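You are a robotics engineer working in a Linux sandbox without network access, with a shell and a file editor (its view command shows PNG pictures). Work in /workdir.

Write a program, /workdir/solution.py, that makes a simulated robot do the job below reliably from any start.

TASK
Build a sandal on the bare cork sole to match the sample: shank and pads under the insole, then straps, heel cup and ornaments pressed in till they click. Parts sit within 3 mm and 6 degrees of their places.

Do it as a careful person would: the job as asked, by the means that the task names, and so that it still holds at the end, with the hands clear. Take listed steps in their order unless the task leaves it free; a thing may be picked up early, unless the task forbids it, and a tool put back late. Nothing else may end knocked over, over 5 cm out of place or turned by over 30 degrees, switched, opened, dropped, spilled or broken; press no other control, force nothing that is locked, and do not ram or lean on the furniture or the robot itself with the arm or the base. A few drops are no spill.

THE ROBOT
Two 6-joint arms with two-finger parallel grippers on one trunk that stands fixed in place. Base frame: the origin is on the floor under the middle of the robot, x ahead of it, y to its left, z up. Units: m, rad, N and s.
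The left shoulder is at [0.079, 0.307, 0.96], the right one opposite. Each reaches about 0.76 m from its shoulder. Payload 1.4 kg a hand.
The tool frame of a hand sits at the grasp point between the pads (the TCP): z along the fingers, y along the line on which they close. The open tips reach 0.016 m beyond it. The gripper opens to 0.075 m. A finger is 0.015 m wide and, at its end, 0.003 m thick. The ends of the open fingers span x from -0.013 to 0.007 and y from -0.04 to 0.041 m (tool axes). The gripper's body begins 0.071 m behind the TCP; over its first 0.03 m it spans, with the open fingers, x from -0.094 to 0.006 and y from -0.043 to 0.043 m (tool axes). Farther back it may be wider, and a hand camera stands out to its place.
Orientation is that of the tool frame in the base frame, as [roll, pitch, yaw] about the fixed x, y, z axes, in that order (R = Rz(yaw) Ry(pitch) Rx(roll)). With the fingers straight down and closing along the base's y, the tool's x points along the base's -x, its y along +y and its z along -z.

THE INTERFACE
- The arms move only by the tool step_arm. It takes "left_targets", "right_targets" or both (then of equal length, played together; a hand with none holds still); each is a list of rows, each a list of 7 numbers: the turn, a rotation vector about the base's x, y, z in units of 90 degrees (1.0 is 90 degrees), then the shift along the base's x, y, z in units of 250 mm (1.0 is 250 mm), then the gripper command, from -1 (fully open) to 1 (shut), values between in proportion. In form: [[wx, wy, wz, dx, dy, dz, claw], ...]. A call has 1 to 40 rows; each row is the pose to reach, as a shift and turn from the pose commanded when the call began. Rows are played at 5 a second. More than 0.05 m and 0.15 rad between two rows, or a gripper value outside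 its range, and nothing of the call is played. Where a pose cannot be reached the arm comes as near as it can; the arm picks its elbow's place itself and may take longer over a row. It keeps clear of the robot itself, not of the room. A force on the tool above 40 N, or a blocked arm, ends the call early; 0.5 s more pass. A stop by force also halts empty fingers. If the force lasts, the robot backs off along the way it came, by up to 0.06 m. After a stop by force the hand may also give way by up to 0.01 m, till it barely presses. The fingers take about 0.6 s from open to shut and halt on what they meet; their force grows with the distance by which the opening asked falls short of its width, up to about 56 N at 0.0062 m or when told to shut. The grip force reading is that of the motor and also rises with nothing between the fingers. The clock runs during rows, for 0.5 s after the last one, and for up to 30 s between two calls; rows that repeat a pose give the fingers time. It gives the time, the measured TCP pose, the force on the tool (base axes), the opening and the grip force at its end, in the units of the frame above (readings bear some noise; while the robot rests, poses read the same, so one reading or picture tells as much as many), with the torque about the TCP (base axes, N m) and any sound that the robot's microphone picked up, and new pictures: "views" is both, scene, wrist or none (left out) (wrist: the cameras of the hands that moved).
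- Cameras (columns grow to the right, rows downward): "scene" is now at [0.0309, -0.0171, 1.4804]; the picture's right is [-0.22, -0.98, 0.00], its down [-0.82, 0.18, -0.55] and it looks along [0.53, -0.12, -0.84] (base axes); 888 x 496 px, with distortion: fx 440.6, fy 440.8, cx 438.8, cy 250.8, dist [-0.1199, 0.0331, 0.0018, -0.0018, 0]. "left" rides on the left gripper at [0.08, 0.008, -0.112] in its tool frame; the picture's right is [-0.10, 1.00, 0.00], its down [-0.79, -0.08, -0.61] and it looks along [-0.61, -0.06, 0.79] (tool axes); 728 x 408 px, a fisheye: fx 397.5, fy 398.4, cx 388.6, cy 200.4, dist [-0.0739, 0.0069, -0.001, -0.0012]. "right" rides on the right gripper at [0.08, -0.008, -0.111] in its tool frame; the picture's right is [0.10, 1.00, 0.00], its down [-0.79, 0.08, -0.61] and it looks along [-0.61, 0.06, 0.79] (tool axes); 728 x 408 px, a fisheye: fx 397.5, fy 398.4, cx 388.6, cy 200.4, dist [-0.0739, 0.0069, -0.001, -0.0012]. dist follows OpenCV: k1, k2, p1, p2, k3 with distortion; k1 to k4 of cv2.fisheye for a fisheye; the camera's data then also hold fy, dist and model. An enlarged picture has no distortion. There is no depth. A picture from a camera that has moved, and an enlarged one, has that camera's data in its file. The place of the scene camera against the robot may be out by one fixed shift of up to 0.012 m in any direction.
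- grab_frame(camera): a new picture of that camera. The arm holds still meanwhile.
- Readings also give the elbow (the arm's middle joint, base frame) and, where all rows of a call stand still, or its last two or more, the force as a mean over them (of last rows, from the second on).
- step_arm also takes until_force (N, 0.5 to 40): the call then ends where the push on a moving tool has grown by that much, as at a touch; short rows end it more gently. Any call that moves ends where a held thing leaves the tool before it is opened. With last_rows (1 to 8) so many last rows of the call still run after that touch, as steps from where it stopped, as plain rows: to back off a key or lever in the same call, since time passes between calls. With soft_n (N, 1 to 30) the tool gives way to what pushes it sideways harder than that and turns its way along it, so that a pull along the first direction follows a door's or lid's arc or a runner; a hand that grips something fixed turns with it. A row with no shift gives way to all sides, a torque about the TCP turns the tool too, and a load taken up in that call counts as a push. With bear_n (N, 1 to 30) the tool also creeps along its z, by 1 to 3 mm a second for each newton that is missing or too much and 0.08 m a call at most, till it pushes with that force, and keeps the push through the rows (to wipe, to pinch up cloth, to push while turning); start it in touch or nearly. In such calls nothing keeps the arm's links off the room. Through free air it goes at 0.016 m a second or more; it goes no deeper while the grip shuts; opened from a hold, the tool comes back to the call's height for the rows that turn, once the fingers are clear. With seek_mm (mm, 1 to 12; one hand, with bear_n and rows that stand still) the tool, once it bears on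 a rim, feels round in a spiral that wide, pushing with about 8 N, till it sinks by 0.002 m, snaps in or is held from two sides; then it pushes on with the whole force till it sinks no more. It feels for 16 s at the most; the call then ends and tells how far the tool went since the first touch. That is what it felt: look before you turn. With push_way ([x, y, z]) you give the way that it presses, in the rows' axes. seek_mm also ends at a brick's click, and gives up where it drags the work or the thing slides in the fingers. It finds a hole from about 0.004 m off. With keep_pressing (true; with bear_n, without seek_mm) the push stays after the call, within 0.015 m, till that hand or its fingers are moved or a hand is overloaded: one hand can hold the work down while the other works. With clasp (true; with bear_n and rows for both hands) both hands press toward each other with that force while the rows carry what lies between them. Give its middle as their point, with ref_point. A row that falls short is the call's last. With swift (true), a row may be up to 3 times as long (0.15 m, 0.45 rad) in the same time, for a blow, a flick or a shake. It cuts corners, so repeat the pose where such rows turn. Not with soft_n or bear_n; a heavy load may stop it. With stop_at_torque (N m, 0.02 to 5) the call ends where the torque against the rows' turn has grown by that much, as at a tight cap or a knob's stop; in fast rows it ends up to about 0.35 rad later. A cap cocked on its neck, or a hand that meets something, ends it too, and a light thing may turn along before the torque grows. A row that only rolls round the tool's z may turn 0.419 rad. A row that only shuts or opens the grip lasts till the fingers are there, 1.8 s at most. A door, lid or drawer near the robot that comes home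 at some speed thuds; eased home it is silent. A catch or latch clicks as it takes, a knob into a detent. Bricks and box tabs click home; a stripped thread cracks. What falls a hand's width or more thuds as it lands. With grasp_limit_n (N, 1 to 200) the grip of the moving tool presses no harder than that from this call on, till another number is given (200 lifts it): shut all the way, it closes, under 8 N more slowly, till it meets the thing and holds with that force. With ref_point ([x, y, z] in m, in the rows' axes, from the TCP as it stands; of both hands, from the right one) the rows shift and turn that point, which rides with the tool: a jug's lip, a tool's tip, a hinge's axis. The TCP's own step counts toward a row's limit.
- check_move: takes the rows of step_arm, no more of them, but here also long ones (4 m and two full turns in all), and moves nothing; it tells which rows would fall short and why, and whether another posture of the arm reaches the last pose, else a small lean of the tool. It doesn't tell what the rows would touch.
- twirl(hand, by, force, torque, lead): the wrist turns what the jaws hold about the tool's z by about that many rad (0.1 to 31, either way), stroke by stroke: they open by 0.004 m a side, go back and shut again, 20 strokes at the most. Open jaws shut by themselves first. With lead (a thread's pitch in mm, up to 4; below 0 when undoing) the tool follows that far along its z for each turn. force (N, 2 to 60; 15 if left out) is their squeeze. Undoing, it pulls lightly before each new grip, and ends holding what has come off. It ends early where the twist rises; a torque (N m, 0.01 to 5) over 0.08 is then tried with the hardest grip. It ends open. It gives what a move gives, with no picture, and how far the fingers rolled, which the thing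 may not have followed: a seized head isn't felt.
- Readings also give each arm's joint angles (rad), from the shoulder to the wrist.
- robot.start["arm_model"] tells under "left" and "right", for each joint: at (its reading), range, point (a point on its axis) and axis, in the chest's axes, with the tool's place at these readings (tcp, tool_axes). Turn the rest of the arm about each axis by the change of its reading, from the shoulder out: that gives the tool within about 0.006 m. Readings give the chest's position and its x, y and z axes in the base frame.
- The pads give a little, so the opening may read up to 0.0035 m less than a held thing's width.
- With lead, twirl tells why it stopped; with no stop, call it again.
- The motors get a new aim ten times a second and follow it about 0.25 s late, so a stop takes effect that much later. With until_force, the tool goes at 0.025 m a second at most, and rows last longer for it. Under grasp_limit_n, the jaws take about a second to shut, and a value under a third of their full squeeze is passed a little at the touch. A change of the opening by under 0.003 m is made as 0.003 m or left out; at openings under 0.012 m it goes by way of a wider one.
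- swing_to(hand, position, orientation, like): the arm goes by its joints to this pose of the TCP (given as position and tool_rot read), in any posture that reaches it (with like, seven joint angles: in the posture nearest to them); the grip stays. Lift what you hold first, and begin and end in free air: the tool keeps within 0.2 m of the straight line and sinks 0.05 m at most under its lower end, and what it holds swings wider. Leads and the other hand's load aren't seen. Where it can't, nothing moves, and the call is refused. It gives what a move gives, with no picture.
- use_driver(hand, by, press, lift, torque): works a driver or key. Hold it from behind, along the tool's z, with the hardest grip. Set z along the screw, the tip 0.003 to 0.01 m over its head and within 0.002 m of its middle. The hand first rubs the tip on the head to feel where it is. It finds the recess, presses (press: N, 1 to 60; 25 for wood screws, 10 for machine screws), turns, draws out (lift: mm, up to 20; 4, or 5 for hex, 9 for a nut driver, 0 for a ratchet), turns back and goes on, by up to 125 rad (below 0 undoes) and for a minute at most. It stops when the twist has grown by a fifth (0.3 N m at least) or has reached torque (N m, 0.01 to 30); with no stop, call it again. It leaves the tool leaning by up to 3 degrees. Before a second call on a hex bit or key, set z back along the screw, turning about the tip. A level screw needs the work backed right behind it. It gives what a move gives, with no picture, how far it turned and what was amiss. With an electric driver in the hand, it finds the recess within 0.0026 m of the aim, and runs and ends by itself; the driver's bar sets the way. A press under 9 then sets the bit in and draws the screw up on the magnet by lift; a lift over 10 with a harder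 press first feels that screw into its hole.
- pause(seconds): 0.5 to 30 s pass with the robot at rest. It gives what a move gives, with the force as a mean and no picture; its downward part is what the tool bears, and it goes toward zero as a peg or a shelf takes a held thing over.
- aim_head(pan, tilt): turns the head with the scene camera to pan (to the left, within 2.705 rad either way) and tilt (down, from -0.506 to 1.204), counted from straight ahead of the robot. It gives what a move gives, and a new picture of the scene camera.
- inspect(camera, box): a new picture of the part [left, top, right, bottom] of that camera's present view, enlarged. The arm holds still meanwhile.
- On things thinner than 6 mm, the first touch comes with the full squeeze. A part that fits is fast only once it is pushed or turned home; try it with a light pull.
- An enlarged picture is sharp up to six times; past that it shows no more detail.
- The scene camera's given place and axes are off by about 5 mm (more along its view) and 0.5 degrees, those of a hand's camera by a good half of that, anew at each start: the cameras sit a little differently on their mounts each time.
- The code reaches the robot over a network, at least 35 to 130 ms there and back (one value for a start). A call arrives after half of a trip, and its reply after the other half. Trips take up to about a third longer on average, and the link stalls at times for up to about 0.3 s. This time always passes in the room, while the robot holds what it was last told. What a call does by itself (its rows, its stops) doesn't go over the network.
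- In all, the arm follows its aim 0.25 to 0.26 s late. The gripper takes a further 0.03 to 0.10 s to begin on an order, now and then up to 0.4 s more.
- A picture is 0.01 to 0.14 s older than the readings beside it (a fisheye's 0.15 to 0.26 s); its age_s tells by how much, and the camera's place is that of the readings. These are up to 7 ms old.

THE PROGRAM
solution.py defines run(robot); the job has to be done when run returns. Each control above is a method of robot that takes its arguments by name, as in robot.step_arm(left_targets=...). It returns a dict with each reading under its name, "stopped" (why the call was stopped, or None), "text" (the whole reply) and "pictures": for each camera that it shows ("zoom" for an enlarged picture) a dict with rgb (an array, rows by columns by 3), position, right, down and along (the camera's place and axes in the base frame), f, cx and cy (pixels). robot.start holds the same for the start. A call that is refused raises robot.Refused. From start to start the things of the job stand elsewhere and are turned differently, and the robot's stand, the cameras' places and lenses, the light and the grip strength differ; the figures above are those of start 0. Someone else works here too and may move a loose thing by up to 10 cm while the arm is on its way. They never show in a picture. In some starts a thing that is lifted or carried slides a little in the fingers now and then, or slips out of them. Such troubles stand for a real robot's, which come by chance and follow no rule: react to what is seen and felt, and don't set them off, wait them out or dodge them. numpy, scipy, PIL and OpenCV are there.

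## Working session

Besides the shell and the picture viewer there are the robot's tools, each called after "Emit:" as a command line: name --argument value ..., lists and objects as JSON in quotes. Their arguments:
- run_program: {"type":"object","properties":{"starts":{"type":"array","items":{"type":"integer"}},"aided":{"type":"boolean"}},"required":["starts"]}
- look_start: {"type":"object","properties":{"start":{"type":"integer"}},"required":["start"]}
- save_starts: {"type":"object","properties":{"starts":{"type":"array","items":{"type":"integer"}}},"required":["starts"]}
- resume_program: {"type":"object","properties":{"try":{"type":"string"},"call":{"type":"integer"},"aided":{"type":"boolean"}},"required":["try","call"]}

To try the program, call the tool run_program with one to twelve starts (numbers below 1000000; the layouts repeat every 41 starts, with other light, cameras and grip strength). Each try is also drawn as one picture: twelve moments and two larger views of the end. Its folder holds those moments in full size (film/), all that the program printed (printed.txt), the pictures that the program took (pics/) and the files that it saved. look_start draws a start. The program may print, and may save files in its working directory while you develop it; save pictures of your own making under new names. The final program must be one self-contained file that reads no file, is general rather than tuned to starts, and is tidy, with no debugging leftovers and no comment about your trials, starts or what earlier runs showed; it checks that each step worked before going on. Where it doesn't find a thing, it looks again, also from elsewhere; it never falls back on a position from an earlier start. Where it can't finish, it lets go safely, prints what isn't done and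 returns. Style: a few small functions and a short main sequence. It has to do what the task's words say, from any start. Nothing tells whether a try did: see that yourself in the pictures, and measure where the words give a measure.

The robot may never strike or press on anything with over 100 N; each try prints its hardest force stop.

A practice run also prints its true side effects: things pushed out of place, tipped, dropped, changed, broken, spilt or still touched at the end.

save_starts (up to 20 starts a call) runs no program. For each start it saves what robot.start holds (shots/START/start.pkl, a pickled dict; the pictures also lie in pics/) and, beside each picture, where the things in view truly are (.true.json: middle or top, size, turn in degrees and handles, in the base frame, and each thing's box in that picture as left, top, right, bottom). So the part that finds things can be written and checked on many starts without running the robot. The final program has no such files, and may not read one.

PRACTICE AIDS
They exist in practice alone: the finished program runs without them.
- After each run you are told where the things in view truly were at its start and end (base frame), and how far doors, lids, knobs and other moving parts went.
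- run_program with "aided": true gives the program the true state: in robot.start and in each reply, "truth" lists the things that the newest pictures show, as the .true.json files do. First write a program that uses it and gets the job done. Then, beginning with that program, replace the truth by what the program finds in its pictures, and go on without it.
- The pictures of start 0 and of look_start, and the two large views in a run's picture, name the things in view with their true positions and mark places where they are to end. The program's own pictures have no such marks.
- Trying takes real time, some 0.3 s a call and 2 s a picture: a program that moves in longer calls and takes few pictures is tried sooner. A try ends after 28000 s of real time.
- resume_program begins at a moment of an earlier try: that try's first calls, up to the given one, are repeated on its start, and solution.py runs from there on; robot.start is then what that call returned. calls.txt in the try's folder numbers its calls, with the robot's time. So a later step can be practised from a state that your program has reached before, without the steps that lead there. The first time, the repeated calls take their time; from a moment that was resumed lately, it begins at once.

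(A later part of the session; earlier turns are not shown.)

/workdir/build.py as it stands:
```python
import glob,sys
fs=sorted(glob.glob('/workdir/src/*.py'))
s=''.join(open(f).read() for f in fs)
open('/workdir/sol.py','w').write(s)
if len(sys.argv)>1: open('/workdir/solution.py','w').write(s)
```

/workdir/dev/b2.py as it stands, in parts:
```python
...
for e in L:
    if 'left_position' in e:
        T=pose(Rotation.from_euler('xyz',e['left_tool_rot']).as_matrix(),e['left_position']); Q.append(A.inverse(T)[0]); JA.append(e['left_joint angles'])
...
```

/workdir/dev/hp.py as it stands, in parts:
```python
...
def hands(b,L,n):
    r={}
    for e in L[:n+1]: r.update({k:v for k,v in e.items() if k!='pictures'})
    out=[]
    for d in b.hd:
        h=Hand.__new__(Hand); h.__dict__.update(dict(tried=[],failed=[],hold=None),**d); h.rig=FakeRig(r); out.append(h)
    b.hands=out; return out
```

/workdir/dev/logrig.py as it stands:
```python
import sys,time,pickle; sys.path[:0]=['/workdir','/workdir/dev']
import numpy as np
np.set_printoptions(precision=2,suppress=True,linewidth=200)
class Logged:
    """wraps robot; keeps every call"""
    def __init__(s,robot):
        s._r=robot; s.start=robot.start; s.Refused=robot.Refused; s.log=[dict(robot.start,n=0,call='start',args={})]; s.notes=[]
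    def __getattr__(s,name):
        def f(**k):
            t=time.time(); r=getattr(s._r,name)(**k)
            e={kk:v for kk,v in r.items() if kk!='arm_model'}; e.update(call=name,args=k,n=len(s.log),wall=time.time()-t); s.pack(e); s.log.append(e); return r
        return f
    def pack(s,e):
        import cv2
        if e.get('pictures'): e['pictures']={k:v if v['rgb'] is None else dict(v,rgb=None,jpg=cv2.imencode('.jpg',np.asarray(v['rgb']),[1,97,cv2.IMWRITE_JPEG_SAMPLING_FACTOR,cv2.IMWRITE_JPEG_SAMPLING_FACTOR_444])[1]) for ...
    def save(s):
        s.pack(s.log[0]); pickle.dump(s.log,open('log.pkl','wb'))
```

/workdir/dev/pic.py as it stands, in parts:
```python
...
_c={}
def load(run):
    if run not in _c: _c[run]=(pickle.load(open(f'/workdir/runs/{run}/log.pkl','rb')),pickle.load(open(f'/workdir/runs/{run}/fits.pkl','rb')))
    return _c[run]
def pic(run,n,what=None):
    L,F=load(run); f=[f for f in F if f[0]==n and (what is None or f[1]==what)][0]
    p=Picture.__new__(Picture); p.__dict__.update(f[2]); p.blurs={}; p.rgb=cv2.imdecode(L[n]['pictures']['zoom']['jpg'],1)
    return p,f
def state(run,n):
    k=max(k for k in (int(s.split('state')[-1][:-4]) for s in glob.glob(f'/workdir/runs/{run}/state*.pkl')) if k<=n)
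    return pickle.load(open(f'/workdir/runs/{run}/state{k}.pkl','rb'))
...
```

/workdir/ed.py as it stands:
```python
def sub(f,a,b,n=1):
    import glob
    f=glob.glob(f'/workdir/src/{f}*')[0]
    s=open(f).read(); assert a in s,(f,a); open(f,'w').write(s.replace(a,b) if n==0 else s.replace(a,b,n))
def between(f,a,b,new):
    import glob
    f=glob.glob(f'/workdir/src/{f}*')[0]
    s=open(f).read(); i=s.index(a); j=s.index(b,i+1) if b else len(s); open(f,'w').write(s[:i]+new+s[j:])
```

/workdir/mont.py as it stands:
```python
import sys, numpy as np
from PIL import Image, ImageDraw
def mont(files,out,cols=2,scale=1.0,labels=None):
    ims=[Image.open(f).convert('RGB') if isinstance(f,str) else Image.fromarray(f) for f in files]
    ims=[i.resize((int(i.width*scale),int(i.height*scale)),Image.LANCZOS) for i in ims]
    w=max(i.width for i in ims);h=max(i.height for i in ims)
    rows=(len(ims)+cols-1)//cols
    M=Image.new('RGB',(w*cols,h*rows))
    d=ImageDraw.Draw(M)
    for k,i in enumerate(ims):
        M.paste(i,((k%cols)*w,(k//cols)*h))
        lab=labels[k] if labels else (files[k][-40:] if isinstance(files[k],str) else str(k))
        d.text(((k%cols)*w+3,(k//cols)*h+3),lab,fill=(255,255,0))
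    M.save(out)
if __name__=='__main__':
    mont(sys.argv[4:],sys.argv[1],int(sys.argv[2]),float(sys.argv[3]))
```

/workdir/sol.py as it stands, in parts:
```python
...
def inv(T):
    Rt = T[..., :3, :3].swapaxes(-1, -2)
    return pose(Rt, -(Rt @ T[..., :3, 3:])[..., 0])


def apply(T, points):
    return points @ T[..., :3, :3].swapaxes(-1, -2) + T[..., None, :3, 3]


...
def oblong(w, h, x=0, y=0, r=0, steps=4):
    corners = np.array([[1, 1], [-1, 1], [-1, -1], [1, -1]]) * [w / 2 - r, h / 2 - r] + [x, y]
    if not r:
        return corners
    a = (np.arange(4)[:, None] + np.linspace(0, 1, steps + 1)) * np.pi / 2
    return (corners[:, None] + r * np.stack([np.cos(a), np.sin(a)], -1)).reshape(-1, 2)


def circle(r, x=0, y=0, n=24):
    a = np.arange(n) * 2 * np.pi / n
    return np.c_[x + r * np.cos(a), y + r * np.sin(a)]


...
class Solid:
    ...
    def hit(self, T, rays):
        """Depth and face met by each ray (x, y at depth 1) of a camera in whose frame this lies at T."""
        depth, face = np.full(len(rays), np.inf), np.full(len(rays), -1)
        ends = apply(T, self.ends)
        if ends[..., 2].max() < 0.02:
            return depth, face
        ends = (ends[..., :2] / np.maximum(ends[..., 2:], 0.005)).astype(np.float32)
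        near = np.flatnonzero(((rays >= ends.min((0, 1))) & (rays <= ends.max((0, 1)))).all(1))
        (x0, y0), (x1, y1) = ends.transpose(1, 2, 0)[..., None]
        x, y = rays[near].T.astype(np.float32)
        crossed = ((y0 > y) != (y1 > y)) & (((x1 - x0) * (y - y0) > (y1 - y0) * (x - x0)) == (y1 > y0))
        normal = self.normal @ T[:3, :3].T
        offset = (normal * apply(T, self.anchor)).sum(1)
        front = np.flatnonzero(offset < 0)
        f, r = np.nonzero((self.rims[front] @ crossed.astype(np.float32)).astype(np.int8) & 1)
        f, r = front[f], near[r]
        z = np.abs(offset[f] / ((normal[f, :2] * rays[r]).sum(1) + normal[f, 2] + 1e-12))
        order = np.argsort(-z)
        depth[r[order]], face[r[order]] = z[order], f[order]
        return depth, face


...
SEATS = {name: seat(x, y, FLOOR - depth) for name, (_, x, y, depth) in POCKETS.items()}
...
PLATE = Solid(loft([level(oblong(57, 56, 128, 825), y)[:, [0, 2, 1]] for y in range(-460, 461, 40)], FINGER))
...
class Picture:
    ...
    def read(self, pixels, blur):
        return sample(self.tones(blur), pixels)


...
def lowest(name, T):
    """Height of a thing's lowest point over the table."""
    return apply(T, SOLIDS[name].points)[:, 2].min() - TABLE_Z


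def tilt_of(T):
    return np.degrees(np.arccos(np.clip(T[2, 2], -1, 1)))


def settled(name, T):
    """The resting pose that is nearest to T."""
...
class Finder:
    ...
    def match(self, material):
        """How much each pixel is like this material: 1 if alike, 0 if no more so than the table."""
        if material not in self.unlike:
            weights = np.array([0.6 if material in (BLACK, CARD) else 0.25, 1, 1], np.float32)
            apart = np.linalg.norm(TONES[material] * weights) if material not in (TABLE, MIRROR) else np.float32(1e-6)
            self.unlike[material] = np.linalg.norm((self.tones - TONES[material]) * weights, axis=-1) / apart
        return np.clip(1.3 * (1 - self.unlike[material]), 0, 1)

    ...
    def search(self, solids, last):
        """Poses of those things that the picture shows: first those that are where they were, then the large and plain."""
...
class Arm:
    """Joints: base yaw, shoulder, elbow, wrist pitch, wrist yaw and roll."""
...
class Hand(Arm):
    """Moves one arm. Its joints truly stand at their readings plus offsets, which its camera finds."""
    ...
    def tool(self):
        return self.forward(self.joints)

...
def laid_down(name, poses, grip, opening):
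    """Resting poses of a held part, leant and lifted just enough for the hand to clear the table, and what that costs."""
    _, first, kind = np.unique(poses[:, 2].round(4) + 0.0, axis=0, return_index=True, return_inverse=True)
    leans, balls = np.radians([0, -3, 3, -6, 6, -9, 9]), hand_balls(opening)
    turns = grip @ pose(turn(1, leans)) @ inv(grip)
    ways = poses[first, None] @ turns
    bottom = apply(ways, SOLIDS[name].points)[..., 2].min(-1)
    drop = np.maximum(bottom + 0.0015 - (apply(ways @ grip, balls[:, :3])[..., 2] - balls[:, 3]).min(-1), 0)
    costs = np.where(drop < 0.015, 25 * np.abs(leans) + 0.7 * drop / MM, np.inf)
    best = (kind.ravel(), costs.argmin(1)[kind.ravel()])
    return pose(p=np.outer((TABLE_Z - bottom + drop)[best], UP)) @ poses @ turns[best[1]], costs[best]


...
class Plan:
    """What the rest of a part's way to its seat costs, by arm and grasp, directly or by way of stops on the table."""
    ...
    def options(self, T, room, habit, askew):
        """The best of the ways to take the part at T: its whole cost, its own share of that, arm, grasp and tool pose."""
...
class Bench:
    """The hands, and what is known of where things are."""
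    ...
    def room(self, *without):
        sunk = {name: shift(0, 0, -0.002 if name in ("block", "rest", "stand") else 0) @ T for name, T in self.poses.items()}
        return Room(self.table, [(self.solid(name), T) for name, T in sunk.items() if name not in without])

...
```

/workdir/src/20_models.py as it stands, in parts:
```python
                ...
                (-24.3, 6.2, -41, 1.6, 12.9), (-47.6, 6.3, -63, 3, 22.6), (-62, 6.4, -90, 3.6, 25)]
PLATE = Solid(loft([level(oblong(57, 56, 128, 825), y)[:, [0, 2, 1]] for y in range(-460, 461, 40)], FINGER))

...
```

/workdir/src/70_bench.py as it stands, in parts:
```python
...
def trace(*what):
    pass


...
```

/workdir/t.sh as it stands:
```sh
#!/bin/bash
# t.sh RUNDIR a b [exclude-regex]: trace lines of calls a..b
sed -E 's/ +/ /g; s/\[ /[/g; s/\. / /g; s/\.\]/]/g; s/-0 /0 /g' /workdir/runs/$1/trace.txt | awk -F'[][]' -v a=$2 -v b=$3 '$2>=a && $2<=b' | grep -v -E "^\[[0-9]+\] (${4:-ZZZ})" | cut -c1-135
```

```bash
cd /workdir && for x in 104:390 105:226 105:273 106:231 106:262 107:284 108:241 111:215 111:265; do r=080_start${x%:*}; n=${x#*:}; echo "== $x"; ./t.sh $r $((n-22)) $((n+4)) "sole|carrier|evenness|sample|stand|sign|buckle|small|large|heel|fore|insole|at grasp|aim|landed|down|pressed|CHECK" | grep -E "gripped|hold|put down|TROUBLE|scan|BUILT|^\[$n\]" | tail -6 | cut -c1-100; done
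```

```text
== 104:390
[373] hold wide strap r q 0.90 n 570 [0 0 0 0 0 -0]
[375] hold wide strap r q 0.86 n 569 [-0.1 0 0 0.1 0.1 0 ]
[386] BUILT wide strap TRUE [-0.1 0.1 -0.1] yaw 0.0 tilt 0
[390] instep strap r q 0.00 n 0 [0.6 0.2 0.3 0 0 0 ]
[390] TROUBLE the instep strap is not where it was
[393] scan [40.7 -36 74 ] {'instep strap': array([372., -337., 750])}
== 105:226
[212] gripped toe strap 3.7 5.282962144684704 30.9
[214] hold toe strap l q 0.86 n 501 [1.3 -1 1.1 -0.3 -0.5 1.6]
[217] hold toe strap l q 0.85 n 503 [0.2 0.2 0.1 -0.1 0 -0.4]
[218] put down [0.8 -1.6 2.6 -6.5 -0.7 -2.3]
[226] toe strap r q 0.19 n 405 [12.6 9.1 6.1 -31.7 8.3 -0.6]
[226] TROUBLE the toe strap is not where it was
== 105:273
[260] gripped toe strap 3.7 5.282962144684704 31.6
[262] hold toe strap l q 0.81 n 506 [-0.3 -1.6 1.3 -0.4 0.4 1.4]
[264] hold toe strap l q 0.87 n 502 [0.3 0.2 -0.4 0.2 0 -0.2]
[265] put down [0.2 0.7 2.1 2 2.6 1.3]
[273] toe strap r q 0.39 n 416 [7.4 10.5 4.6 -10.9 34 1.4]
[273] TROUBLE the toe strap is not where it was
== 106:231
[225] BUILT insole TRUE [0 1 -0.1] yaw 0.0 tilt 0
[231] toe strap r q 0.20 n 315 [-2 0.4 -5.9 30 4.6 -1.5]
[231] TROUBLE the toe strap is not where it was
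[233] scan [48.1 -31.3 74 ] {}
== 106:262
[254] hold toe strap r q 0.85 n 498 [0.6 0.3 0 1.4 0.2 1.5]
[256] hold toe strap r q 0.91 n 501 [-0.1 0.2 -0.1 0 0 -0.4]
[257] put down [0.9 -1.9 1.3 -8 5.3 -3.5]
[262] toe strap r q 0.28 n 407 [-10.7 3.2 7.2 -31.1 -4 0.1]
[262] TROUBLE the toe strap is not where it was
[264] scan [33.4 -28 74 ] {'toe strap': array([318., -263., 746])}
== 107:284
[266] hold wide strap r q 0.97 n 585 [-0.1 0 0 0 0.1 0 ]
[268] hold wide strap r q 0.96 n 585 [0 0 0 0 0 0]
[280] BUILT wide strap TRUE [-0.4 0 -0.1] yaw 0.0 tilt 0
[284] instep strap r q 0.00 n 0 [-0.4 0.2 -0.3 0 0 0 ]
[284] TROUBLE the instep strap is not where it was
[287] scan [38.8 -44 74 ] {'instep strap': array([355., -414., 748])}
== 108:241
[230] hold wide strap r q 0.84 n 527 [0.2 -2.9 -0.5 0.3 0.9 -3.8]
[232] hold wide strap r q 0.86 n 527 [0 0 0.1 0 0 0 ]
[233] put down [-0.6 -0.5 -0.8 -0.1 0.5 4.9]
[241] wide strap l q 0.00 n 0 [16.8 -9.4 1.4 0 0 0 ]
[241] TROUBLE the wide strap is not where it was
[245] scan [49.3 -9 74 ] {'wide strap': array([472., -78., 752])}
== 111:215
[205] hold toe strap r q 0.73 n 515 [4.3 3.5 -0.2 -0.3 -0.3 3.4]
[208] hold toe strap r q 0.94 n 506 [-0.7 1.6 5.5 2 -0.4 -0.2]
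[209] put down [-0.6 -0.9 1.8 2.9 10.2 -5.9]
[215] toe strap r q 0.15 n 338 [5.6 -15.8 1 0.1 -0.2 -1.2]
[215] TROUBLE the toe strap is not where it was
[218] scan [44.2 -16.7 74 ] {'toe strap': array([455., -186., 745])}
== 111:265
[249] hold toe strap r q 0.85 n 593 [-0.1 0 0 0 0 0 ]
[251] hold toe strap r q 0.86 n 593 [0.1 0 0 0 0 0 ]
[261] BUILT toe strap TRUE [0.4 0.5 -0.2] yaw 1.0 tilt 0
[265] wide strap r q 0.05 n 358 [8.5 4 0.5 0 0 -1 ]
[265] TROUBLE the wide strap is not where it was
[267] scan [56.6 -17.5 74 ] {'wide strap': array([499., -147., 754])}
```

```bash
cd /workdir && ls runs/080_start104/f0390* runs/080_start107/f0284* runs/080_start108/f0241*; python3 mont.py v/m.png 3 0.55 runs/080_start104/f0390_instep* runs/080_start107/f0284_instep* runs/080_start108/f0241_wide*
```

```text
runs/080_start104/f0390_instep_strap.jpg
runs/080_start107/f0284_instep_strap.jpg
runs/080_start108/f0241_wide_strap.jpg
```

View /workdir/v/m.png

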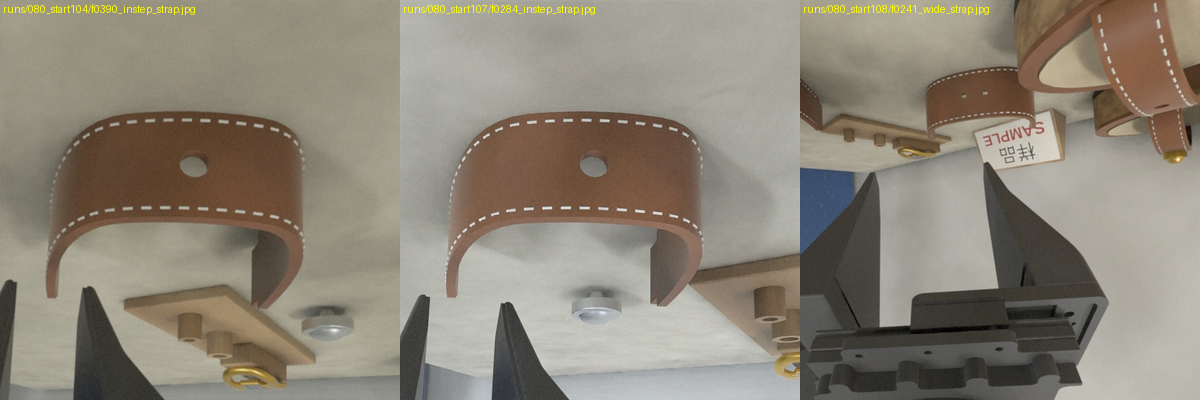

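```bash
cd /workdir && python3 - <<'E'
from ed import *
sub('10_','''        normal = self.normal @ T[:3, :3].T
        offset = (normal * apply(T, self.anchor)).sum(1)
        front = np.flatnonzero(offset < 0)
''','''        normal, anchor = self.normal @ T[:3, :3].T, apply(T, self.anchor)
        offset = (normal * anchor).sum(1)
        front = np.flatnonzero((offset < 0) & (anchor[:, 2] > 0.03))
''')
E
python3 build.py; cat dev/pic.py; sed -n 1,200p dev/harness.py | grep -n "fits" | head
```

```text
import sys,pickle,glob; sys.path[:0]=['/workdir','/workdir/dev']
from sol import *
np.set_printoptions(precision=3,suppress=True,linewidth=200)
_c={}
def load(run):
    if run not in _c: _c[run]=(pickle.load(open(f'/workdir/runs/{run}/log.pkl','rb')),pickle.load(open(f'/workdir/runs/{run}/fits.pkl','rb')))
    return _c[run]
def pic(run,n,what=None):
    L,F=load(run); f=[f for f in F if f[0]==n and (what is None or f[1]==what)][0]
    p=Picture.__new__(Picture); p.__dict__.update(f[2]); p.blurs={}; p.rgb=cv2.imdecode(L[n]['pictures']['zoom']['jpg'],1)
    return p,f
def state(run,n):
    k=max(k for k in (int(s.split('state')[-1][:-4]) for s in glob.glob(f'/workdir/runs/{run}/state*.pkl')) if k<=n)
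    return pickle.load(open(f'/workdir/runs/{run}/state{k}.pkl','rb'))
def draw(p,solid,T,others=(),crop=True,size=400):
    o=Outline(p,solid,T,others,700); im=(255*(p.rgb/255.)**.7).astype(np.uint8)
    px=p.pixels(apply(T,solid.points)); c=(px.min(0)+px.max(0))/2; r=np.ptp(px,axis=0).max()*.65; s=size/2/r
    im=cv2.warpAffine(im,np.array([[s,0,size/2-s*c[0]],[0,s,size/2-s*c[1]]]),(size,size),flags=cv2.INTER_CUBIC)
    if len(o.points):
        off,pw=o.measure(p,3)
        for x,u,b,pl in zip(o.pixels,off,pw,o.plain): cv2.circle(im,tuple((((x-c)*s+size/2)*16).astype(int)),16,(0,255,0) if abs(u)<1.5 and b>.3 else (0,128,255) if pl else (255,0,255),-1,cv2.LINE_AA,4)
    return im[...,::-1]
9:        s.R=Logged(robot); s.out=open('trace.txt','w'); s.fits=[]; s.t0=time.time(); sol.trace=s.trace; s.bench=None; s.current=None
20:            s.fits.append((n,what,{k:v for k,v in p.__dict__.items() if k not in('rgb','blurs')},fit.T,T,hand.tool,hand.width)); pickle.dump(s.fits,open('fits.pkl','wb'))
```

```bash
cd /workdir && cat > dev/tplate.py <<'E'
from pic import *
out=[]
for run in sys.argv[1:]:
    L,F=load(run); seen=set()
    for f in F:
        if f[0] in seen: continue
        seen.add(f[0]); d=f[2]
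        px=np.mgrid[:d['size'][0]:12,:d['size'][1]:12].reshape(2,-1).T
        z,face=PLATE.hit(inv(d['T']),(px-d['centre'])/d['f'])
        if (face>=0).any():
            print(run,f[0],f[1],round((face>=0).mean(),2))
            if len(out)<12 and (not out or out[-1][0]!=run or f[0]-out[-1][1]>6):
                p,_=pic(run,f[0]); im=(255*(p.rgb/255.)**.7).astype(np.uint8)[...,::-1].copy()
                for q in px[face>=0]: cv2.circle(im,tuple(int(v) for v in q),2,(0,0,255),-1)
                out.append((run,f[0],cv2.resize(im,(300,300))))
    _c.clear() if False else None
ims=[o[2] for o in out]; ims+=[0*ims[0]]*(-len(ims)%4)
cv2.imwrite('/workdir/v/m.png',np.vstack([np.hstack(ims[i:i+4]) for i in range(0,len(ims),4)]))
E
cd dev; python3 tplate.py 078_start140 080_start104 080_start107 080_start108 080_start110 | head -40
```

```text
078_start140 17 calibration 0.03
078_start140 20 calibration 0.13
078_start140 29 calibration 0.07
078_start140 34 calibration 0.08
078_start140 42 calibration 0.15
078_start140 45 calibration 0.0
078_start140 48 calibration 0.1
078_start140 63 stand 0.01
078_start140 67 instep strap 0.21
078_start140 80 toe strap 0.21
078_start140 85 sole 0.12
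078_start140 118 heel pad 0.19
078_start140 120 heel pad 0.42
078_start140 122 insole 0.16
078_start140 124 heel pad 0.23
078_start140 126 heel pad 0.39
078_start140 136 hold heel pad 0.52
078_start140 145 insole 0.16
078_start140 147 heel pad 0.21
078_start140 149 heel pad 0.36
078_start140 158 hold heel pad 0.58
078_start140 167 insole 0.16
078_start140 169 heel pad 0.21
078_start140 171 heel pad 0.35
078_start140 180 hold heel pad 0.5
078_start140 187 insole 0.16
078_start140 189 heel pad 0.18
078_start140 191 heel pad 0.19
078_start140 200 hold heel pad 0.15
078_start140 296 insole 0.16
078_start140 346 toe strap 0.05
078_start140 348 toe strap 0.04
078_start140 354 hold toe strap 0.05
078_start140 373 sole 0.06
078_start140 431 wide strap 0.02
078_start140 446 wide strap 0.03
078_start140 448 wide strap 0.01
078_start140 453 hold wide strap 0.02
078_start140 474 wide strap 0.18
078_start140 515 instep strap 0.18
```

View /workdir/v/m.png

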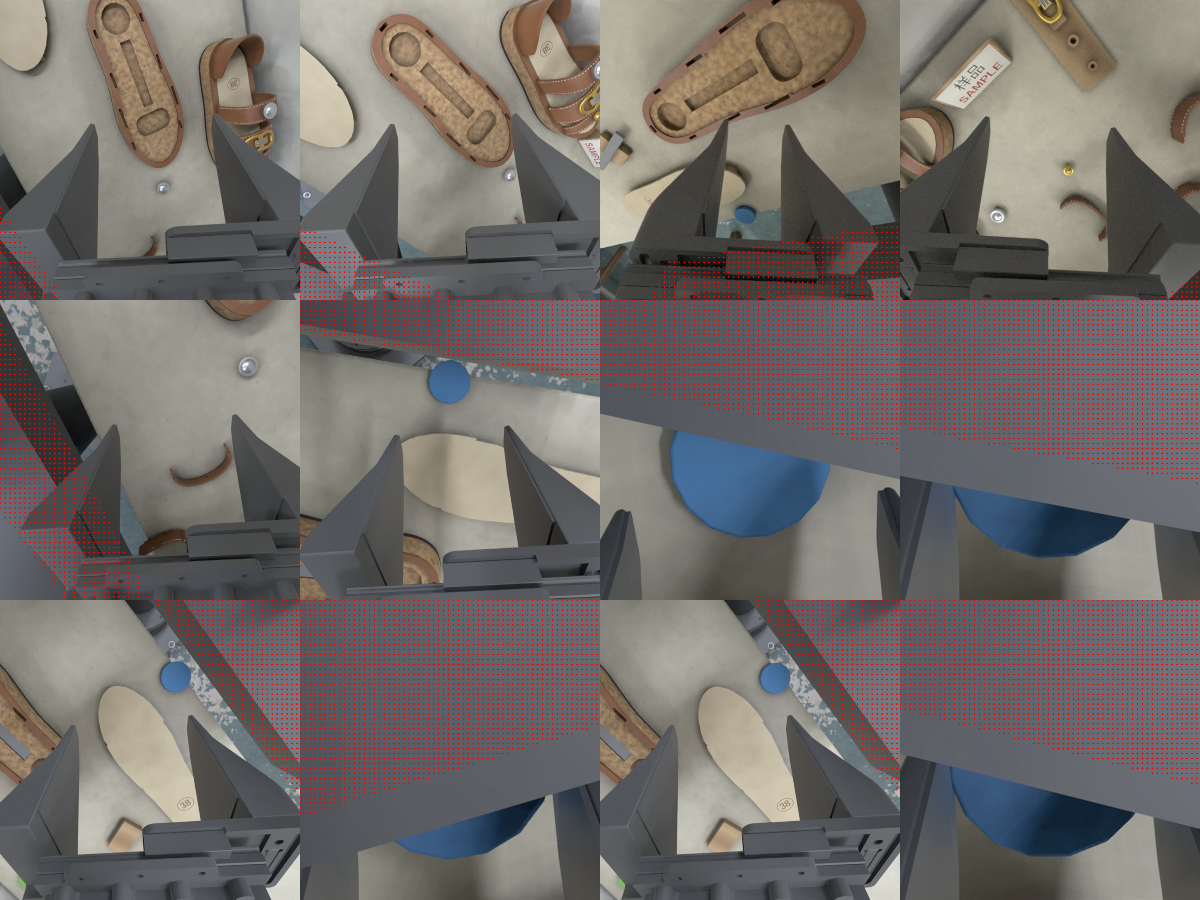

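```bash
cd /workdir && python3 - <<'E'
from ed import *
sub('20_','oblong(57, 56, 128, 825)','oblong(62, 62, 131, 826)')
E
python3 build.py; grep -n "SLOTS\b" src/20_models.py | head -3; sed -n '/^SLOTS/,/^$/p;/^ARCHES/,/^$/p' src/20_models.py | cut -c1-170 | head -20; sed -n '/^def strap/,/^$/p' src/20_models.py; cat dev/show.py; ls runs/080_start105/f02[12]*; ls runs/080_start106/f025[3-9]* runs/080_start106/f026[0-2]*
```

```text
12:SLOTS = {"heel cup": (-0.78, -82.0, 32.23, 10), "instep strap": (-2.0, -22.5, 34.94, 20),
38:    for x, y, half, width in SLOTS.values():
54:    slots += [oblong(3.8, width + 0.8, x + side * half, y) for x, y, half, width in SLOTS.values() for side in (-1, 1)]
SLOTS = {"heel cup": (-0.78, -82.0, 32.23, 10), "instep strap": (-2.0, -22.5, 34.94, 20),
         "wide strap": (-1.6, 29.7, 41.95, 28), "toe strap": (2.39, 73.8, 39.95, 12)}
POCKETS = {"shank": (oblong(14, 90), -1.62, -17.57, 6), "heel pad": (circle(17.85, n=32), -0.61, -90.86, 9),
           "forefoot pad": (oblong(52, 30, r=12), 0.38, 53.74, 9)}
PADS = {"heel pad": BLUE, "forefoot pad": GREEN}
ARCHES = {
ARCHES = {
    "toe strap": [(40.0, 9.5), (38.9, 16.3), (35.6, 22.1), (29.9, 27.0), (21.6, 30.7), (11.6, 33.1), (0, 34.0)],
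    "toe strap": [(40.0, 9.5), (38.9, 16.3), (35.6, 22.1), (29.9, 27.0), (21.6, 30.7), (11.6, 33.1), (0, 34.0)],
    "wide strap": [(42.0, 9.5), (40.8, 23.1), (37.6, 33.5), (32.2, 41.7), (24.2, 47.5), (13.7, 50.6), (0, 51.8)],
    "wide strap": [(42.0, 9.5), (40.8, 23.1), (37.6, 33.5), (32.2, 41.7), (24.2, 47.5), (13.7, 50.6), (0, 51.8)],
    "instep strap": [(35.0, 9.5), (34.3, 29.3), (32.0, 46.4), (28.1, 59.8), (25.6, 64.7), (22.5, 68.6),
    "instep strap": [(35.0, 9.5), (34.3, 29.3), (32.0, 46.4), (28.1, 59.8), (25.6, 64.7), (22.5, 68.6),
                     (18.7, 71.2), (14.2, 72.9), (0, 74.0)]}
                     (18.7, 71.2), (14.2, 72.9), (0, 74.0)]}
STITCHES = {"toe strap": (24, 4.44), "wide strap": (31, 4.37), "instep strap": (37, 4.22)}
STITCHES = {"toe strap": (24, 4.44), "wide strap": (31, 4.37), "instep strap": (37, 4.22)}
CUP_MIDDLE = 24
CUP_MIDDLE = 24
CUP_WALL = [(32.7, 46.9, 27.7), (31.9, 37.1, 37.0), (30.5, 27.8, 43.7), (28.0, 19.4, 48.6), (23.3, 11.6, 52.6),
def strap_faces(name):
    width, (line, normals) = SLOTS[name][3], arch_of(name)
    rings = [[(x + i * nx * 1.48, j * (width / 2 + 2.95), z + i * nz * 1.48) for i, j in oblong(2, 2)]
             for (x, z), (nx, nz) in zip(line, normals)]
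    return loft(rings, LEATHER) + tab_faces(width, line[0, 0]) + tab_faces(width, -line[0, 0])

import sys; sys.path[:0]=['/workdir','/workdir/dev']
from pic import *
from mont import mont
def raw(run,n):
    L,F=load(run); return cv2.imdecode(L[n]['pictures']['zoom']['jpg'],1)
if __name__=='__main__':
    ims=[raw(*(lambda a:(a[0],int(a[1])))(s.split(':'))) for s in sys.argv[3:]]
    mont(ims,'/workdir/v/m.png',int(sys.argv[1]),float(sys.argv[2]))
runs/080_start105/f0210_toe_strap.jpg
runs/080_start105/f0214_hold_toe_strap.jpg
runs/080_start105/f0217_hold_toe_strap.jpg
runs/080_start105/f0226_toe_strap.jpg
runs/080_start106/f0254_hold_toe_strap.jpg
runs/080_start106/f0256_hold_toe_strap.jpg
runs/080_start106/f0262_toe_strap.jpg
```

```bash
cd /workdir && sed -n '/^def tab_faces/,/^$/p' src/20_models.py; python3 mont.py v/m.png 4 0.42 runs/080_start105/f0217_hold* runs/080_start105/f0226_toe* runs/080_start105/f0264_hold* runs/080_start105/f0273_toe* runs/080_start106/f0256_hold* runs/080_start106/f0262_toe* runs/080_start111/f0208_hold* runs/080_start111/f0215_toe*; cat > dev/stand.py <<'E'
# put-downs of straps: pose before release and outcome
from pic import *
import re
for d in sorted(sum((glob.glob(f'/workdir/runs/{p}*') for p in sys.argv[2:]),[])):
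    run=d.split('/')[-1]
    try: T=open(d+'/trace.txt').read().split('\n')
    except Exception: continue
    cur=None; todo=[]
    for i,l in enumerate(T):
        m=re.search(r'gripped (\D+) \d',l)
        if m: cur=m[1]
        m=re.match(r'\[(\d+)\] put down',l)
        if m and cur in sys.argv[1].split(','):
            nxt=[x for x in T[i+1:i+14] if re.search(r'\] '+cur+r' [lr] q',x)]
            todo.append((int(m[1]),cur,float(re.search(r' q ([\d.]+)',nxt[0])[1]) if nxt else -1))
    if not todo: continue
    L,F=load(run); L={e['n']:e for e in L if 'n' in e}
    for n,cur,q in todo:
        f=[f for f in F if f[0]<=n and f[1]=='hold '+cur][-1]; Tp,tool=f[3],f[5]
        g=inv(Tp)@tool; tip=apply(g,np.array([[0,0,.013]]))[0]*1e3
        print(run,n,cur[:4],'q %.2f'%q,'tilt %3.0f'%tilt_of(Tp),'up in part',Tp[2,:3].round(2),'low %.0f'%(lowest(cur,Tp)*1e3-20),'tip',tip.round(0),'z',g[:3,2].round(2),'toolz %.2f'%tool[2,2], 'xz %.1f'%tool[2,0])
    _c.clear() if False else __import__('pic')._c.clear()
E
cd dev; python3 stand.py "toe strap" 076 078 080 | cut -c1-150
```

```text
def tab_faces(width, x, y=0.0, angle=0.0):
    rings = [level(oblong(1.2, width - 2.8), 0), level(oblong(3, width), 2), level(oblong(3, width), TAB - 0.001)]
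    return moved(loft(rings, LEATHER), pose(turn(2, angle), [x * MM, y * MM, 0]))

076_start100 238 toe  q 0.97 tilt  89 up in part [0.06 1.   0.01] low -2 tip [-2.  1. 34.] z [-0.06 -1.    0.01] toolz -1.00 xz -0.0
076_start100 253 toe  q 0.99 tilt   6 up in part [ 0.01 -0.11  0.99] low -3 tip [39. -8. 11.] z [ 0.21  0.65 -0.73] toolz -0.79 xz 0.6
076_start101 215 toe  q 0.97 tilt  90 up in part [-0. -1. -0.] low 0 tip [ 1.  1. 34.] z [0.   1.   0.01] toolz -1.00 xz -0.0
076_start101 230 toe  q 0.87 tilt   7 up in part [-0.    0.12  0.99] low -2 tip [40.  8.  8.] z [ 0.12 -0.69 -0.71] toolz -0.79 xz 0.6
076_start102 202 toe  q 0.99 tilt   7 up in part [-0.05 -0.12  0.99] low -1 tip [39. -6. 12.] z [ 0.25  0.68 -0.69] toolz -0.78 xz 0.6
076_start103 202 toe  q 1.00 tilt   9 up in part [-0.    0.16  0.99] low -2 tip [39.  7. 10.] z [ 0.2  -0.68 -0.71] toolz -0.81 xz 0.5
076_start88 208 toe  q 0.99 tilt   7 up in part [0.02 0.11 0.99] low 0 tip [39.  8. 11.] z [ 0.23 -0.67 -0.71] toolz -0.77 xz 0.6
076_start97 198 toe  q 0.92 tilt  90 up in part [ 0.01 -1.    0.  ] low 1 tip [39.  0. 12.] z [0. 1. 0.] toolz -1.00 xz 0.0
076_start97 215 toe  q 0.99 tilt   3 up in part [0.03 0.05 1.  ] low -0 tip [39.  8. 11.] z [ 0.23 -0.61 -0.76] toolz -0.78 xz 0.6
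076_start98 215 toe  q 0.98 tilt  10 up in part [ 0.   -0.17  0.99] low 2 tip [39. -7. 12.] z [ 0.22  0.73 -0.65] toolz -0.76 xz 0.6
078_start140 358 toe  q 0.98 tilt   4 up in part [-0.01 -0.07  1.  ] low 6 tip [40. -8. 10.] z [ 0.16  0.66 -0.73] toolz -0.78 xz 0.6
078_start140 392 toe  q 0.95 tilt  10 up in part [-0.02  0.17  0.99] low 3 tip [39.  8.  9.] z [ 0.15 -0.7  -0.7 ] toolz -0.81 xz 0.6
078_start82 278 toe  q 0.98 tilt  90 up in part [-0.01  1.    0.  ] low 3 tip [39. -1. 12.] z [-0.03 -0.96  0.29] toolz -0.96 xz -0.3
078_start82 294 toe  q 0.35 tilt   9 up in part [-0.01 -0.16  0.99] low -2 tip [39. -6. 10.] z [ 0.2   0.68 -0.71] toolz -0.81 xz 0.5
078_start82 313 toe  q 0.99 tilt   9 up in part [-0.01 -0.16  0.99] low -1 tip [39. -7. 10.] z [ 0.18  0.72 -0.67] toolz -0.78 xz 0.6
078_start83 254 toe  q 0.34 tilt  11 up in part [ 0.09 -0.17  0.98] low -5 tip [40. -8.  7.] z [ 0.1   0.73 -0.68] toolz -0.78 xz 0.6
078_start83 294 toe  q 0.96 tilt  90 up in part [-0. -1. -0.] low -1 tip [39.  1. 12.] z [ 0.01  1.   -0.04] toolz -1.00 xz -0.0
078_start83 308 toe  q 0.28 tilt  12 up in part [0.   0.2  0.98] low 1 tip [39.  7.  9.] z [ 0.16 -0.75 -0.64] toolz -0.78 xz 0.6
078_start83 352 toe  q 0.95 tilt  90 up in part [0.01 1.   0.  ] low 4 tip [38. -2. 15.] z [-0.   -1.    0.01] toolz -1.00 xz 0.0
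078_start83 367 toe  q 0.38 tilt   6 up in part [-0.01  0.1   0.99] low 5 tip [40.  6. 10.] z [ 0.18 -0.68 -0.71] toolz -0.78 xz 0.6
078_start83 411 toe  q 0.95 tilt  90 up in part [-0.01  1.    0.01] low -3 tip [38. -1. 14.] z [ 0. -1. -0.] toolz -1.00 xz 0.0
078_start83 425 toe  q 0.98 tilt   4 up in part [-0.01  0.06  1.  ] low 3 tip [40.  7.  9.] z [ 0.18 -0.65 -0.73] toolz -0.78 xz 0.6
078_start84 206 toe  q 0.99 tilt   5 up in part [-0.02 -0.08  1.  ] low 1 tip [40. -7. 10.] z [ 0.18  0.66 -0.73] toolz -0.78 xz 0.6
078_start86 188 toe  q 0.98 tilt  90 up in part [0.01 1.   0.  ] low -1 tip [29. -2. 27.] z [-0.01 -1.    0.01] toolz -1.00 xz 0.0
078_start86 207 toe  q 0.98 tilt   9 up in part [0.01 0.16 0.99] low -2 tip [39.  7. 10.] z [ 0.19 -0.69 -0.7 ] toolz -0.80 xz 0.5
078_start89 195 toe  q 0.94 tilt  89 up in part [ 0.01 -1.    0.01] low -0 tip [15.  0. 32.] z [0.01 1.   0.  ] toolz -1.00 xz -0.0
078_start89 209 toe  q 0.99 tilt   6 up in part [ 0.01 -0.11  0.99] low 1 tip [39. -7. 11.] z [ 0.2   0.67 -0.72] toolz -0.78 xz 0.6
078_start90 269 toe  q 0.98 tilt  90 up in part [0.   1.   0.01] low 0 tip [39.  0. 13.] z [ 0.   -1.    0.01] toolz -1.00 xz -0.0
078_start90 287 toe  q 0.98 tilt   7 up in part [-0.08  0.1   0.99] low 1 tip [39.  8. 14.] z [ 0.31 -0.63 -0.71] toolz -0.79 xz 0.5
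078_start91 242 toe  q 0.96 tilt  90 up in part [ 0.01 -1.    0.  ] low -2 tip [39.  2. 12.] z [-0.01  1.    0.05] toolz -1.00 xz -0.0
078_start91 261 toe  q 0.98 tilt   9 up in part [0.01 0.16 0.99] low -2 tip [39.  6. 11.] z [ 0.22 -0.68 -0.7 ] toolz -0.79 xz 0.5
080_start104 294 toe  q 0.94 tilt  90 up in part [ 0.   -1.    0.01] low 0 tip [39. -0. 13.] z [0.01 1.   0.  ] toolz -1.00 xz 0.0
080_start104 308 toe  q 0.99 tilt   5 up in part [-0.01  0.08  1.  ] low -0 tip [39.  7. 11.] z [ 0.22 -0.65 -0.73] toolz -0.78 xz 0.6
080_start105 218 toe  q 0.19 tilt  10 up in part [ 0.01 -0.17  0.99] low 1 tip [39. -6. 11.] z [ 0.21  0.69 -0.69] toolz -0.79 xz 0.5
080_start105 245 toe  q 0.94 tilt  90 up in part [ 0.  1. -0.] low 1 tip [16. -0. 32.] z [-0.   -1.    0.01] toolz -1.00 xz -0.0
080_start105 265 toe  q 0.39 tilt   9 up in part [-0.01 -0.16  0.99] low -2 tip [39. -6. 12.] z [ 0.23  0.69 -0.69] toolz -0.79 xz 0.5
080_start105 292 toe  q 0.95 tilt  90 up in part [-0.01  1.    0.01] low 2 tip [17. -2. 32.] z [ 0.01 -1.    0.  ] toolz -1.00 xz -0.0
080_start105 307 toe  q 0.99 tilt   7 up in part [-0.01 -0.11  0.99] low -1 tip [39. -8. 13.] z [ 0.21  0.68 -0.7 ] toolz -0.78 xz 0.6
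080_start106 257 toe  q 0.28 tilt   9 up in part [-0.01 -0.16  0.99] low -1 tip [39. -6. 12.] z [ 0.28  0.67 -0.69] toolz -0.79 xz 0.5
080_start106 284 toe  q 0.99 tilt   2 up in part [-0.02  0.01  1.  ] low -1 tip [40.  8. 10.] z [ 0.18 -0.59 -0.79] toolz -0.80 xz 0.6
080_start107 209 toe  q 0.96 tilt  90 up in part [0. 1. 0.] low 4 tip [-2.  0. 34.] z [ 0.01 -1.    0.01] toolz -1.00 xz -0.0
080_start107 223 toe  q 1.00 tilt   8 up in part [-0.02  0.13  0.99] low 1 tip [39.  6. 10.] z [ 0.22 -0.69 -0.69] toolz -0.78 xz 0.6
080_start108 190 toe  q 0.99 tilt   6 up in part [0.03 0.11 0.99] low -1 tip [39.  8. 14.] z [ 0.3  -0.63 -0.71] toolz -0.77 xz 0.5
080_start109 296 toe  q 0.99 tilt  90 up in part [-0.    1.   -0.01] low 1 tip [30. -0. 26.] z [ 0.01 -1.    0.01] toolz -1.00 xz 0.0
080_start109 312 toe  q 0.99 tilt   6 up in part [-0.    0.11  0.99] low -0 tip [39.  6. 10.] z [ 0.22 -0.66 -0.72] toolz -0.79 xz 0.6
080_start110 226 toe  q 0.95 tilt  90 up in part [0.01 1.   0.01] low 1 tip [39. -1. 13.] z [-0.   -1.    0.01] toolz -1.00 xz -0.0
080_start110 242 toe  q 0.99 tilt   9 up in part [ 0.11 -0.1   0.99] low -1 tip [39. -7.  8.] z [ 0.16  0.68 -0.72] toolz -0.76 xz 0.6
080_start111 209 toe  q 0.15 tilt   8 up in part [-0.03 -0.13  0.99] low 4 tip [39. -5. 11.] z [ 0.22  0.7  -0.68] toolz -0.77 xz 0.6
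080_start111 231 toe  q 0.98 tilt   7 up in part [-0.01  0.12  0.99] low 4 tip [39.  6.  9.] z [ 0.17 -0.67 -0.72] toolz -0.80 xz 0.6
```

View /workdir/v/m.png

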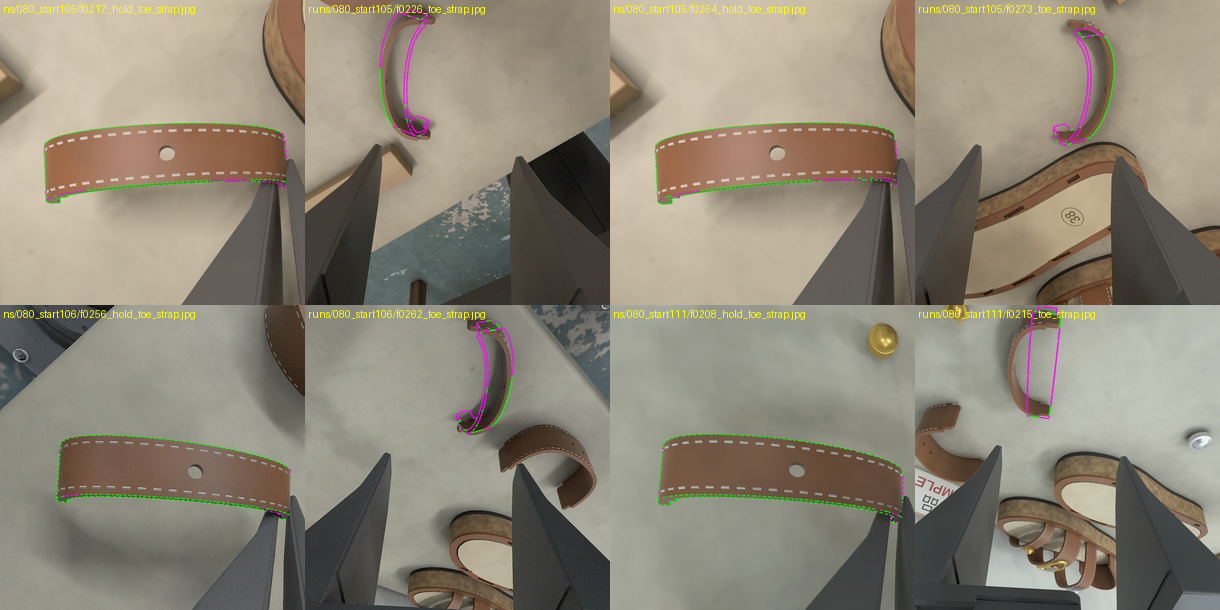

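```bash
cd /workdir && sed -n '/def restore/,/return/p' dev/harness.py; cat > dev/tlean.py <<'E'
from pic import *
import sol,inspect,re
src=inspect.getsource(sol.laid_down)
def variant(expr):
    exec(src.replace('25 * np.abs(leans)',expr),sol.__dict__)
for run in sys.argv[1:]:
    T=open(f'/workdir/runs/{run}/trace.txt').read(); n=int(re.search(r'\[(\d+)\] CHECKPOINT insole',T)[1])
    s=state(run,n); print(run,type(s),list(s)[:8] if isinstance(s,dict) else [type(x) for x in s]); break
E
cd dev; python3 tlean.py 080_start105; ls; grep -l "Plan(" *.py
```

```text
    def restore(s,path):
        st=pickle.load(open(path,'rb')); b=s.bench=Bench.__new__(Bench); b.rig=Rig(s.R); b.hands=[]
        for d in st.pop('hands'):
            h=Hand.__new__(Hand); h.__dict__.update(dict(tried=[],failed=[],hold=None),**d); h.rig=b.rig; h.nominal=Arm(h.side); b.hands.append(h)
        b.strayed=set(); b.__dict__.update(st); return b
080_start105 <class 'dict'> ['table', 'poses', 'built', 'correction', 'strayed', 'hands']
__pycache__
absent.py
aimbias.py
aims.py
an1.py
arm0.py
b1.py
b2.py
b3.py
b4.py
ba.py
bk.py
blocked.py
buckle.pkl
buckle2.pkl
c1.py
c2.py
cache_top.py
caldata.py
calfit.py
caltest.py
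caltest2.py
cow.py
crop.py
crops.py
cu.py
cup.pkl
cupfit.py
cuppress.py
dbg100.py
dbg88.py
dbg91.py
dbg99.py
dbgfind.py
dbgp.py
dbgp2.py
dbgp3.py
dbgtop.py
downs.py
drift.py
elbow.py
exp.py
falls.py
fb.py
fs.py
fs2.py
fs3.py
gstat.py
harness.py
hp.py
ht.py
instep.pkl
js.py
kin.py
kin2.py
lay.py
lay0.py
lean.py
leg.py
logrig.py
m_cup.py
m_cup2.py
m_finger.py
m_orn.py
m_orn2.py
m_orn3.py
m_sole.py
m_sole2.py
m_strap.py
moves.py
padbias.py
padbias2.py
padbias3.py
pads.py
pads2.py
pads3.py
pic.py
pop.py
press.py
replay.py
res.py
res2.py
show.py
side.py
slid.py
sole.pkl
sole2.pkl
sole3.pkl
st.py
st2.py
stand.py
stitch.py
studfeat.py
studfeat2.py
studfeat3.py
studfeat4.py
studset.py
studshow.py
t1.py
t2.py
t3.py
t4.py
t5.py
t6.py
t_cal.py
t_flip.py
t_hold.py
t_ins.py
t_ins2.py
t_orn.py
t_orn2.py
t_pad.py
t_pad2.py
t_pad3.py
t_rng.py
t_shiny.py
tf.py
tf2.py
tfind.py
tg.py
tilts.py
tip.py
tlean.py
toe.pkl
tp.py
tp2.py
tp3.py
tplate.py
tr.py
trk.py
tstudhold.py
tstudhold2.py
tstudhold3.py
tsurvey.py
unwrap.py
vp.py
why.py
wide.pkl
x0.py
x_ins.py
x_touch.py
ht.py
tp.py
tp2.py
tp3.py
why.py
x_ins.py
```

```bash
cd /workdir && cat > dev/tlean.py <<'E'
from pic import *
import sol,inspect,re
src=inspect.getsource(sol.laid_down)
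def variant(expr):
    exec(src.replace('25 * np.abs(leans)',expr),sol.__dict__)
def bench_at(run,n):
    st=state(run,n); b=Bench.__new__(Bench); b.hands=[]
    L,_=load(run); rd=[e for e in L if e.get('n',0)<=n and 'left_position' in e][-1]
    class R: readings=rd
    for d in st.pop('hands'):
        h=Hand.__new__(Hand); h.__dict__.update(d); h.tried=[];h.failed=[]; h.rig=R; h.nominal=Arm(h.side); b.hands.append(h)
    b.__dict__.update(st); return b
if __name__=='__main__':
  name=sys.argv[1]
  for run in sys.argv[2:]:
    T=open(f'/workdir/runs/{run}/trace.txt').read(); n=int(re.search(r'\[(\d+)\] CHECKPOINT insole',T)[1])
    b=bench_at(run,n)
    for expr in ('25 * np.abs(leans)','15 * np.abs(leans) + 1500 * np.abs(leans) ** 3'):
        variant(expr); P=b.poses[name]; plan=sol.Plan(b.hands,name,P,b.poses['sole']@SEATS[name],b.room(name)); out=''
        for k in range(3):
            cost,own,hand,g,tool=plan.options(P,b.room(name),1,False)
            goal,seated=plan.goal(hand,g,g.T)
            out+=f' | {hand.side[0]} c{cost:.1f} own{own:.1f} slant {np.degrees(np.arccos(abs(g.T[1,2]))):.0f} '+('seat' if seated else f'tilt {tilt_of(goal):.0f} low {lowest(name,goal)*1e3:.1f}')
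            if seated: break
            P=settled(name,goal)
        print(run,out)
    __import__('pic')._c.clear()
E
cd dev; python3 tlean.py "toe strap" 080_start105 080_start106 080_start111 078_start83 2>&1 | cut -c1-200
```

```text
080_start105  | l c20.8 own5.4 slant 47 tilt 8 low 1.8 | r c2.0 own0.3 slant 90 seat
080_start105  | l c23.2 own9.1 slant 51 tilt 6 low 0.9 | r c2.0 own0.3 slant 90 seat
080_start106  | r c18.9 own5.0 slant 47 tilt 9 low 0.0 | r c2.1 own0.3 slant 90 seat
080_start106  | r c19.6 own7.5 slant 53 tilt 3 low 1.5 | r c2.1 own0.3 slant 90 seat
080_start111  | r c21.0 own5.0 slant 47 tilt 9 low 0.0 | r c4.4 own0.4 slant 90 seat
080_start111  | r c21.2 own6.9 slant 53 tilt 3 low 1.4 | r c4.5 own0.5 slant 90 seat
078_start83  | r c19.2 own5.6 slant 47 tilt 9 low 0.0 | r c2.0 own0.3 slant 90 seat
078_start83  | r c21.9 own8.4 slant 51 tilt 6 low 0.7 | r c2.0 own0.3 slant 90 seat
```

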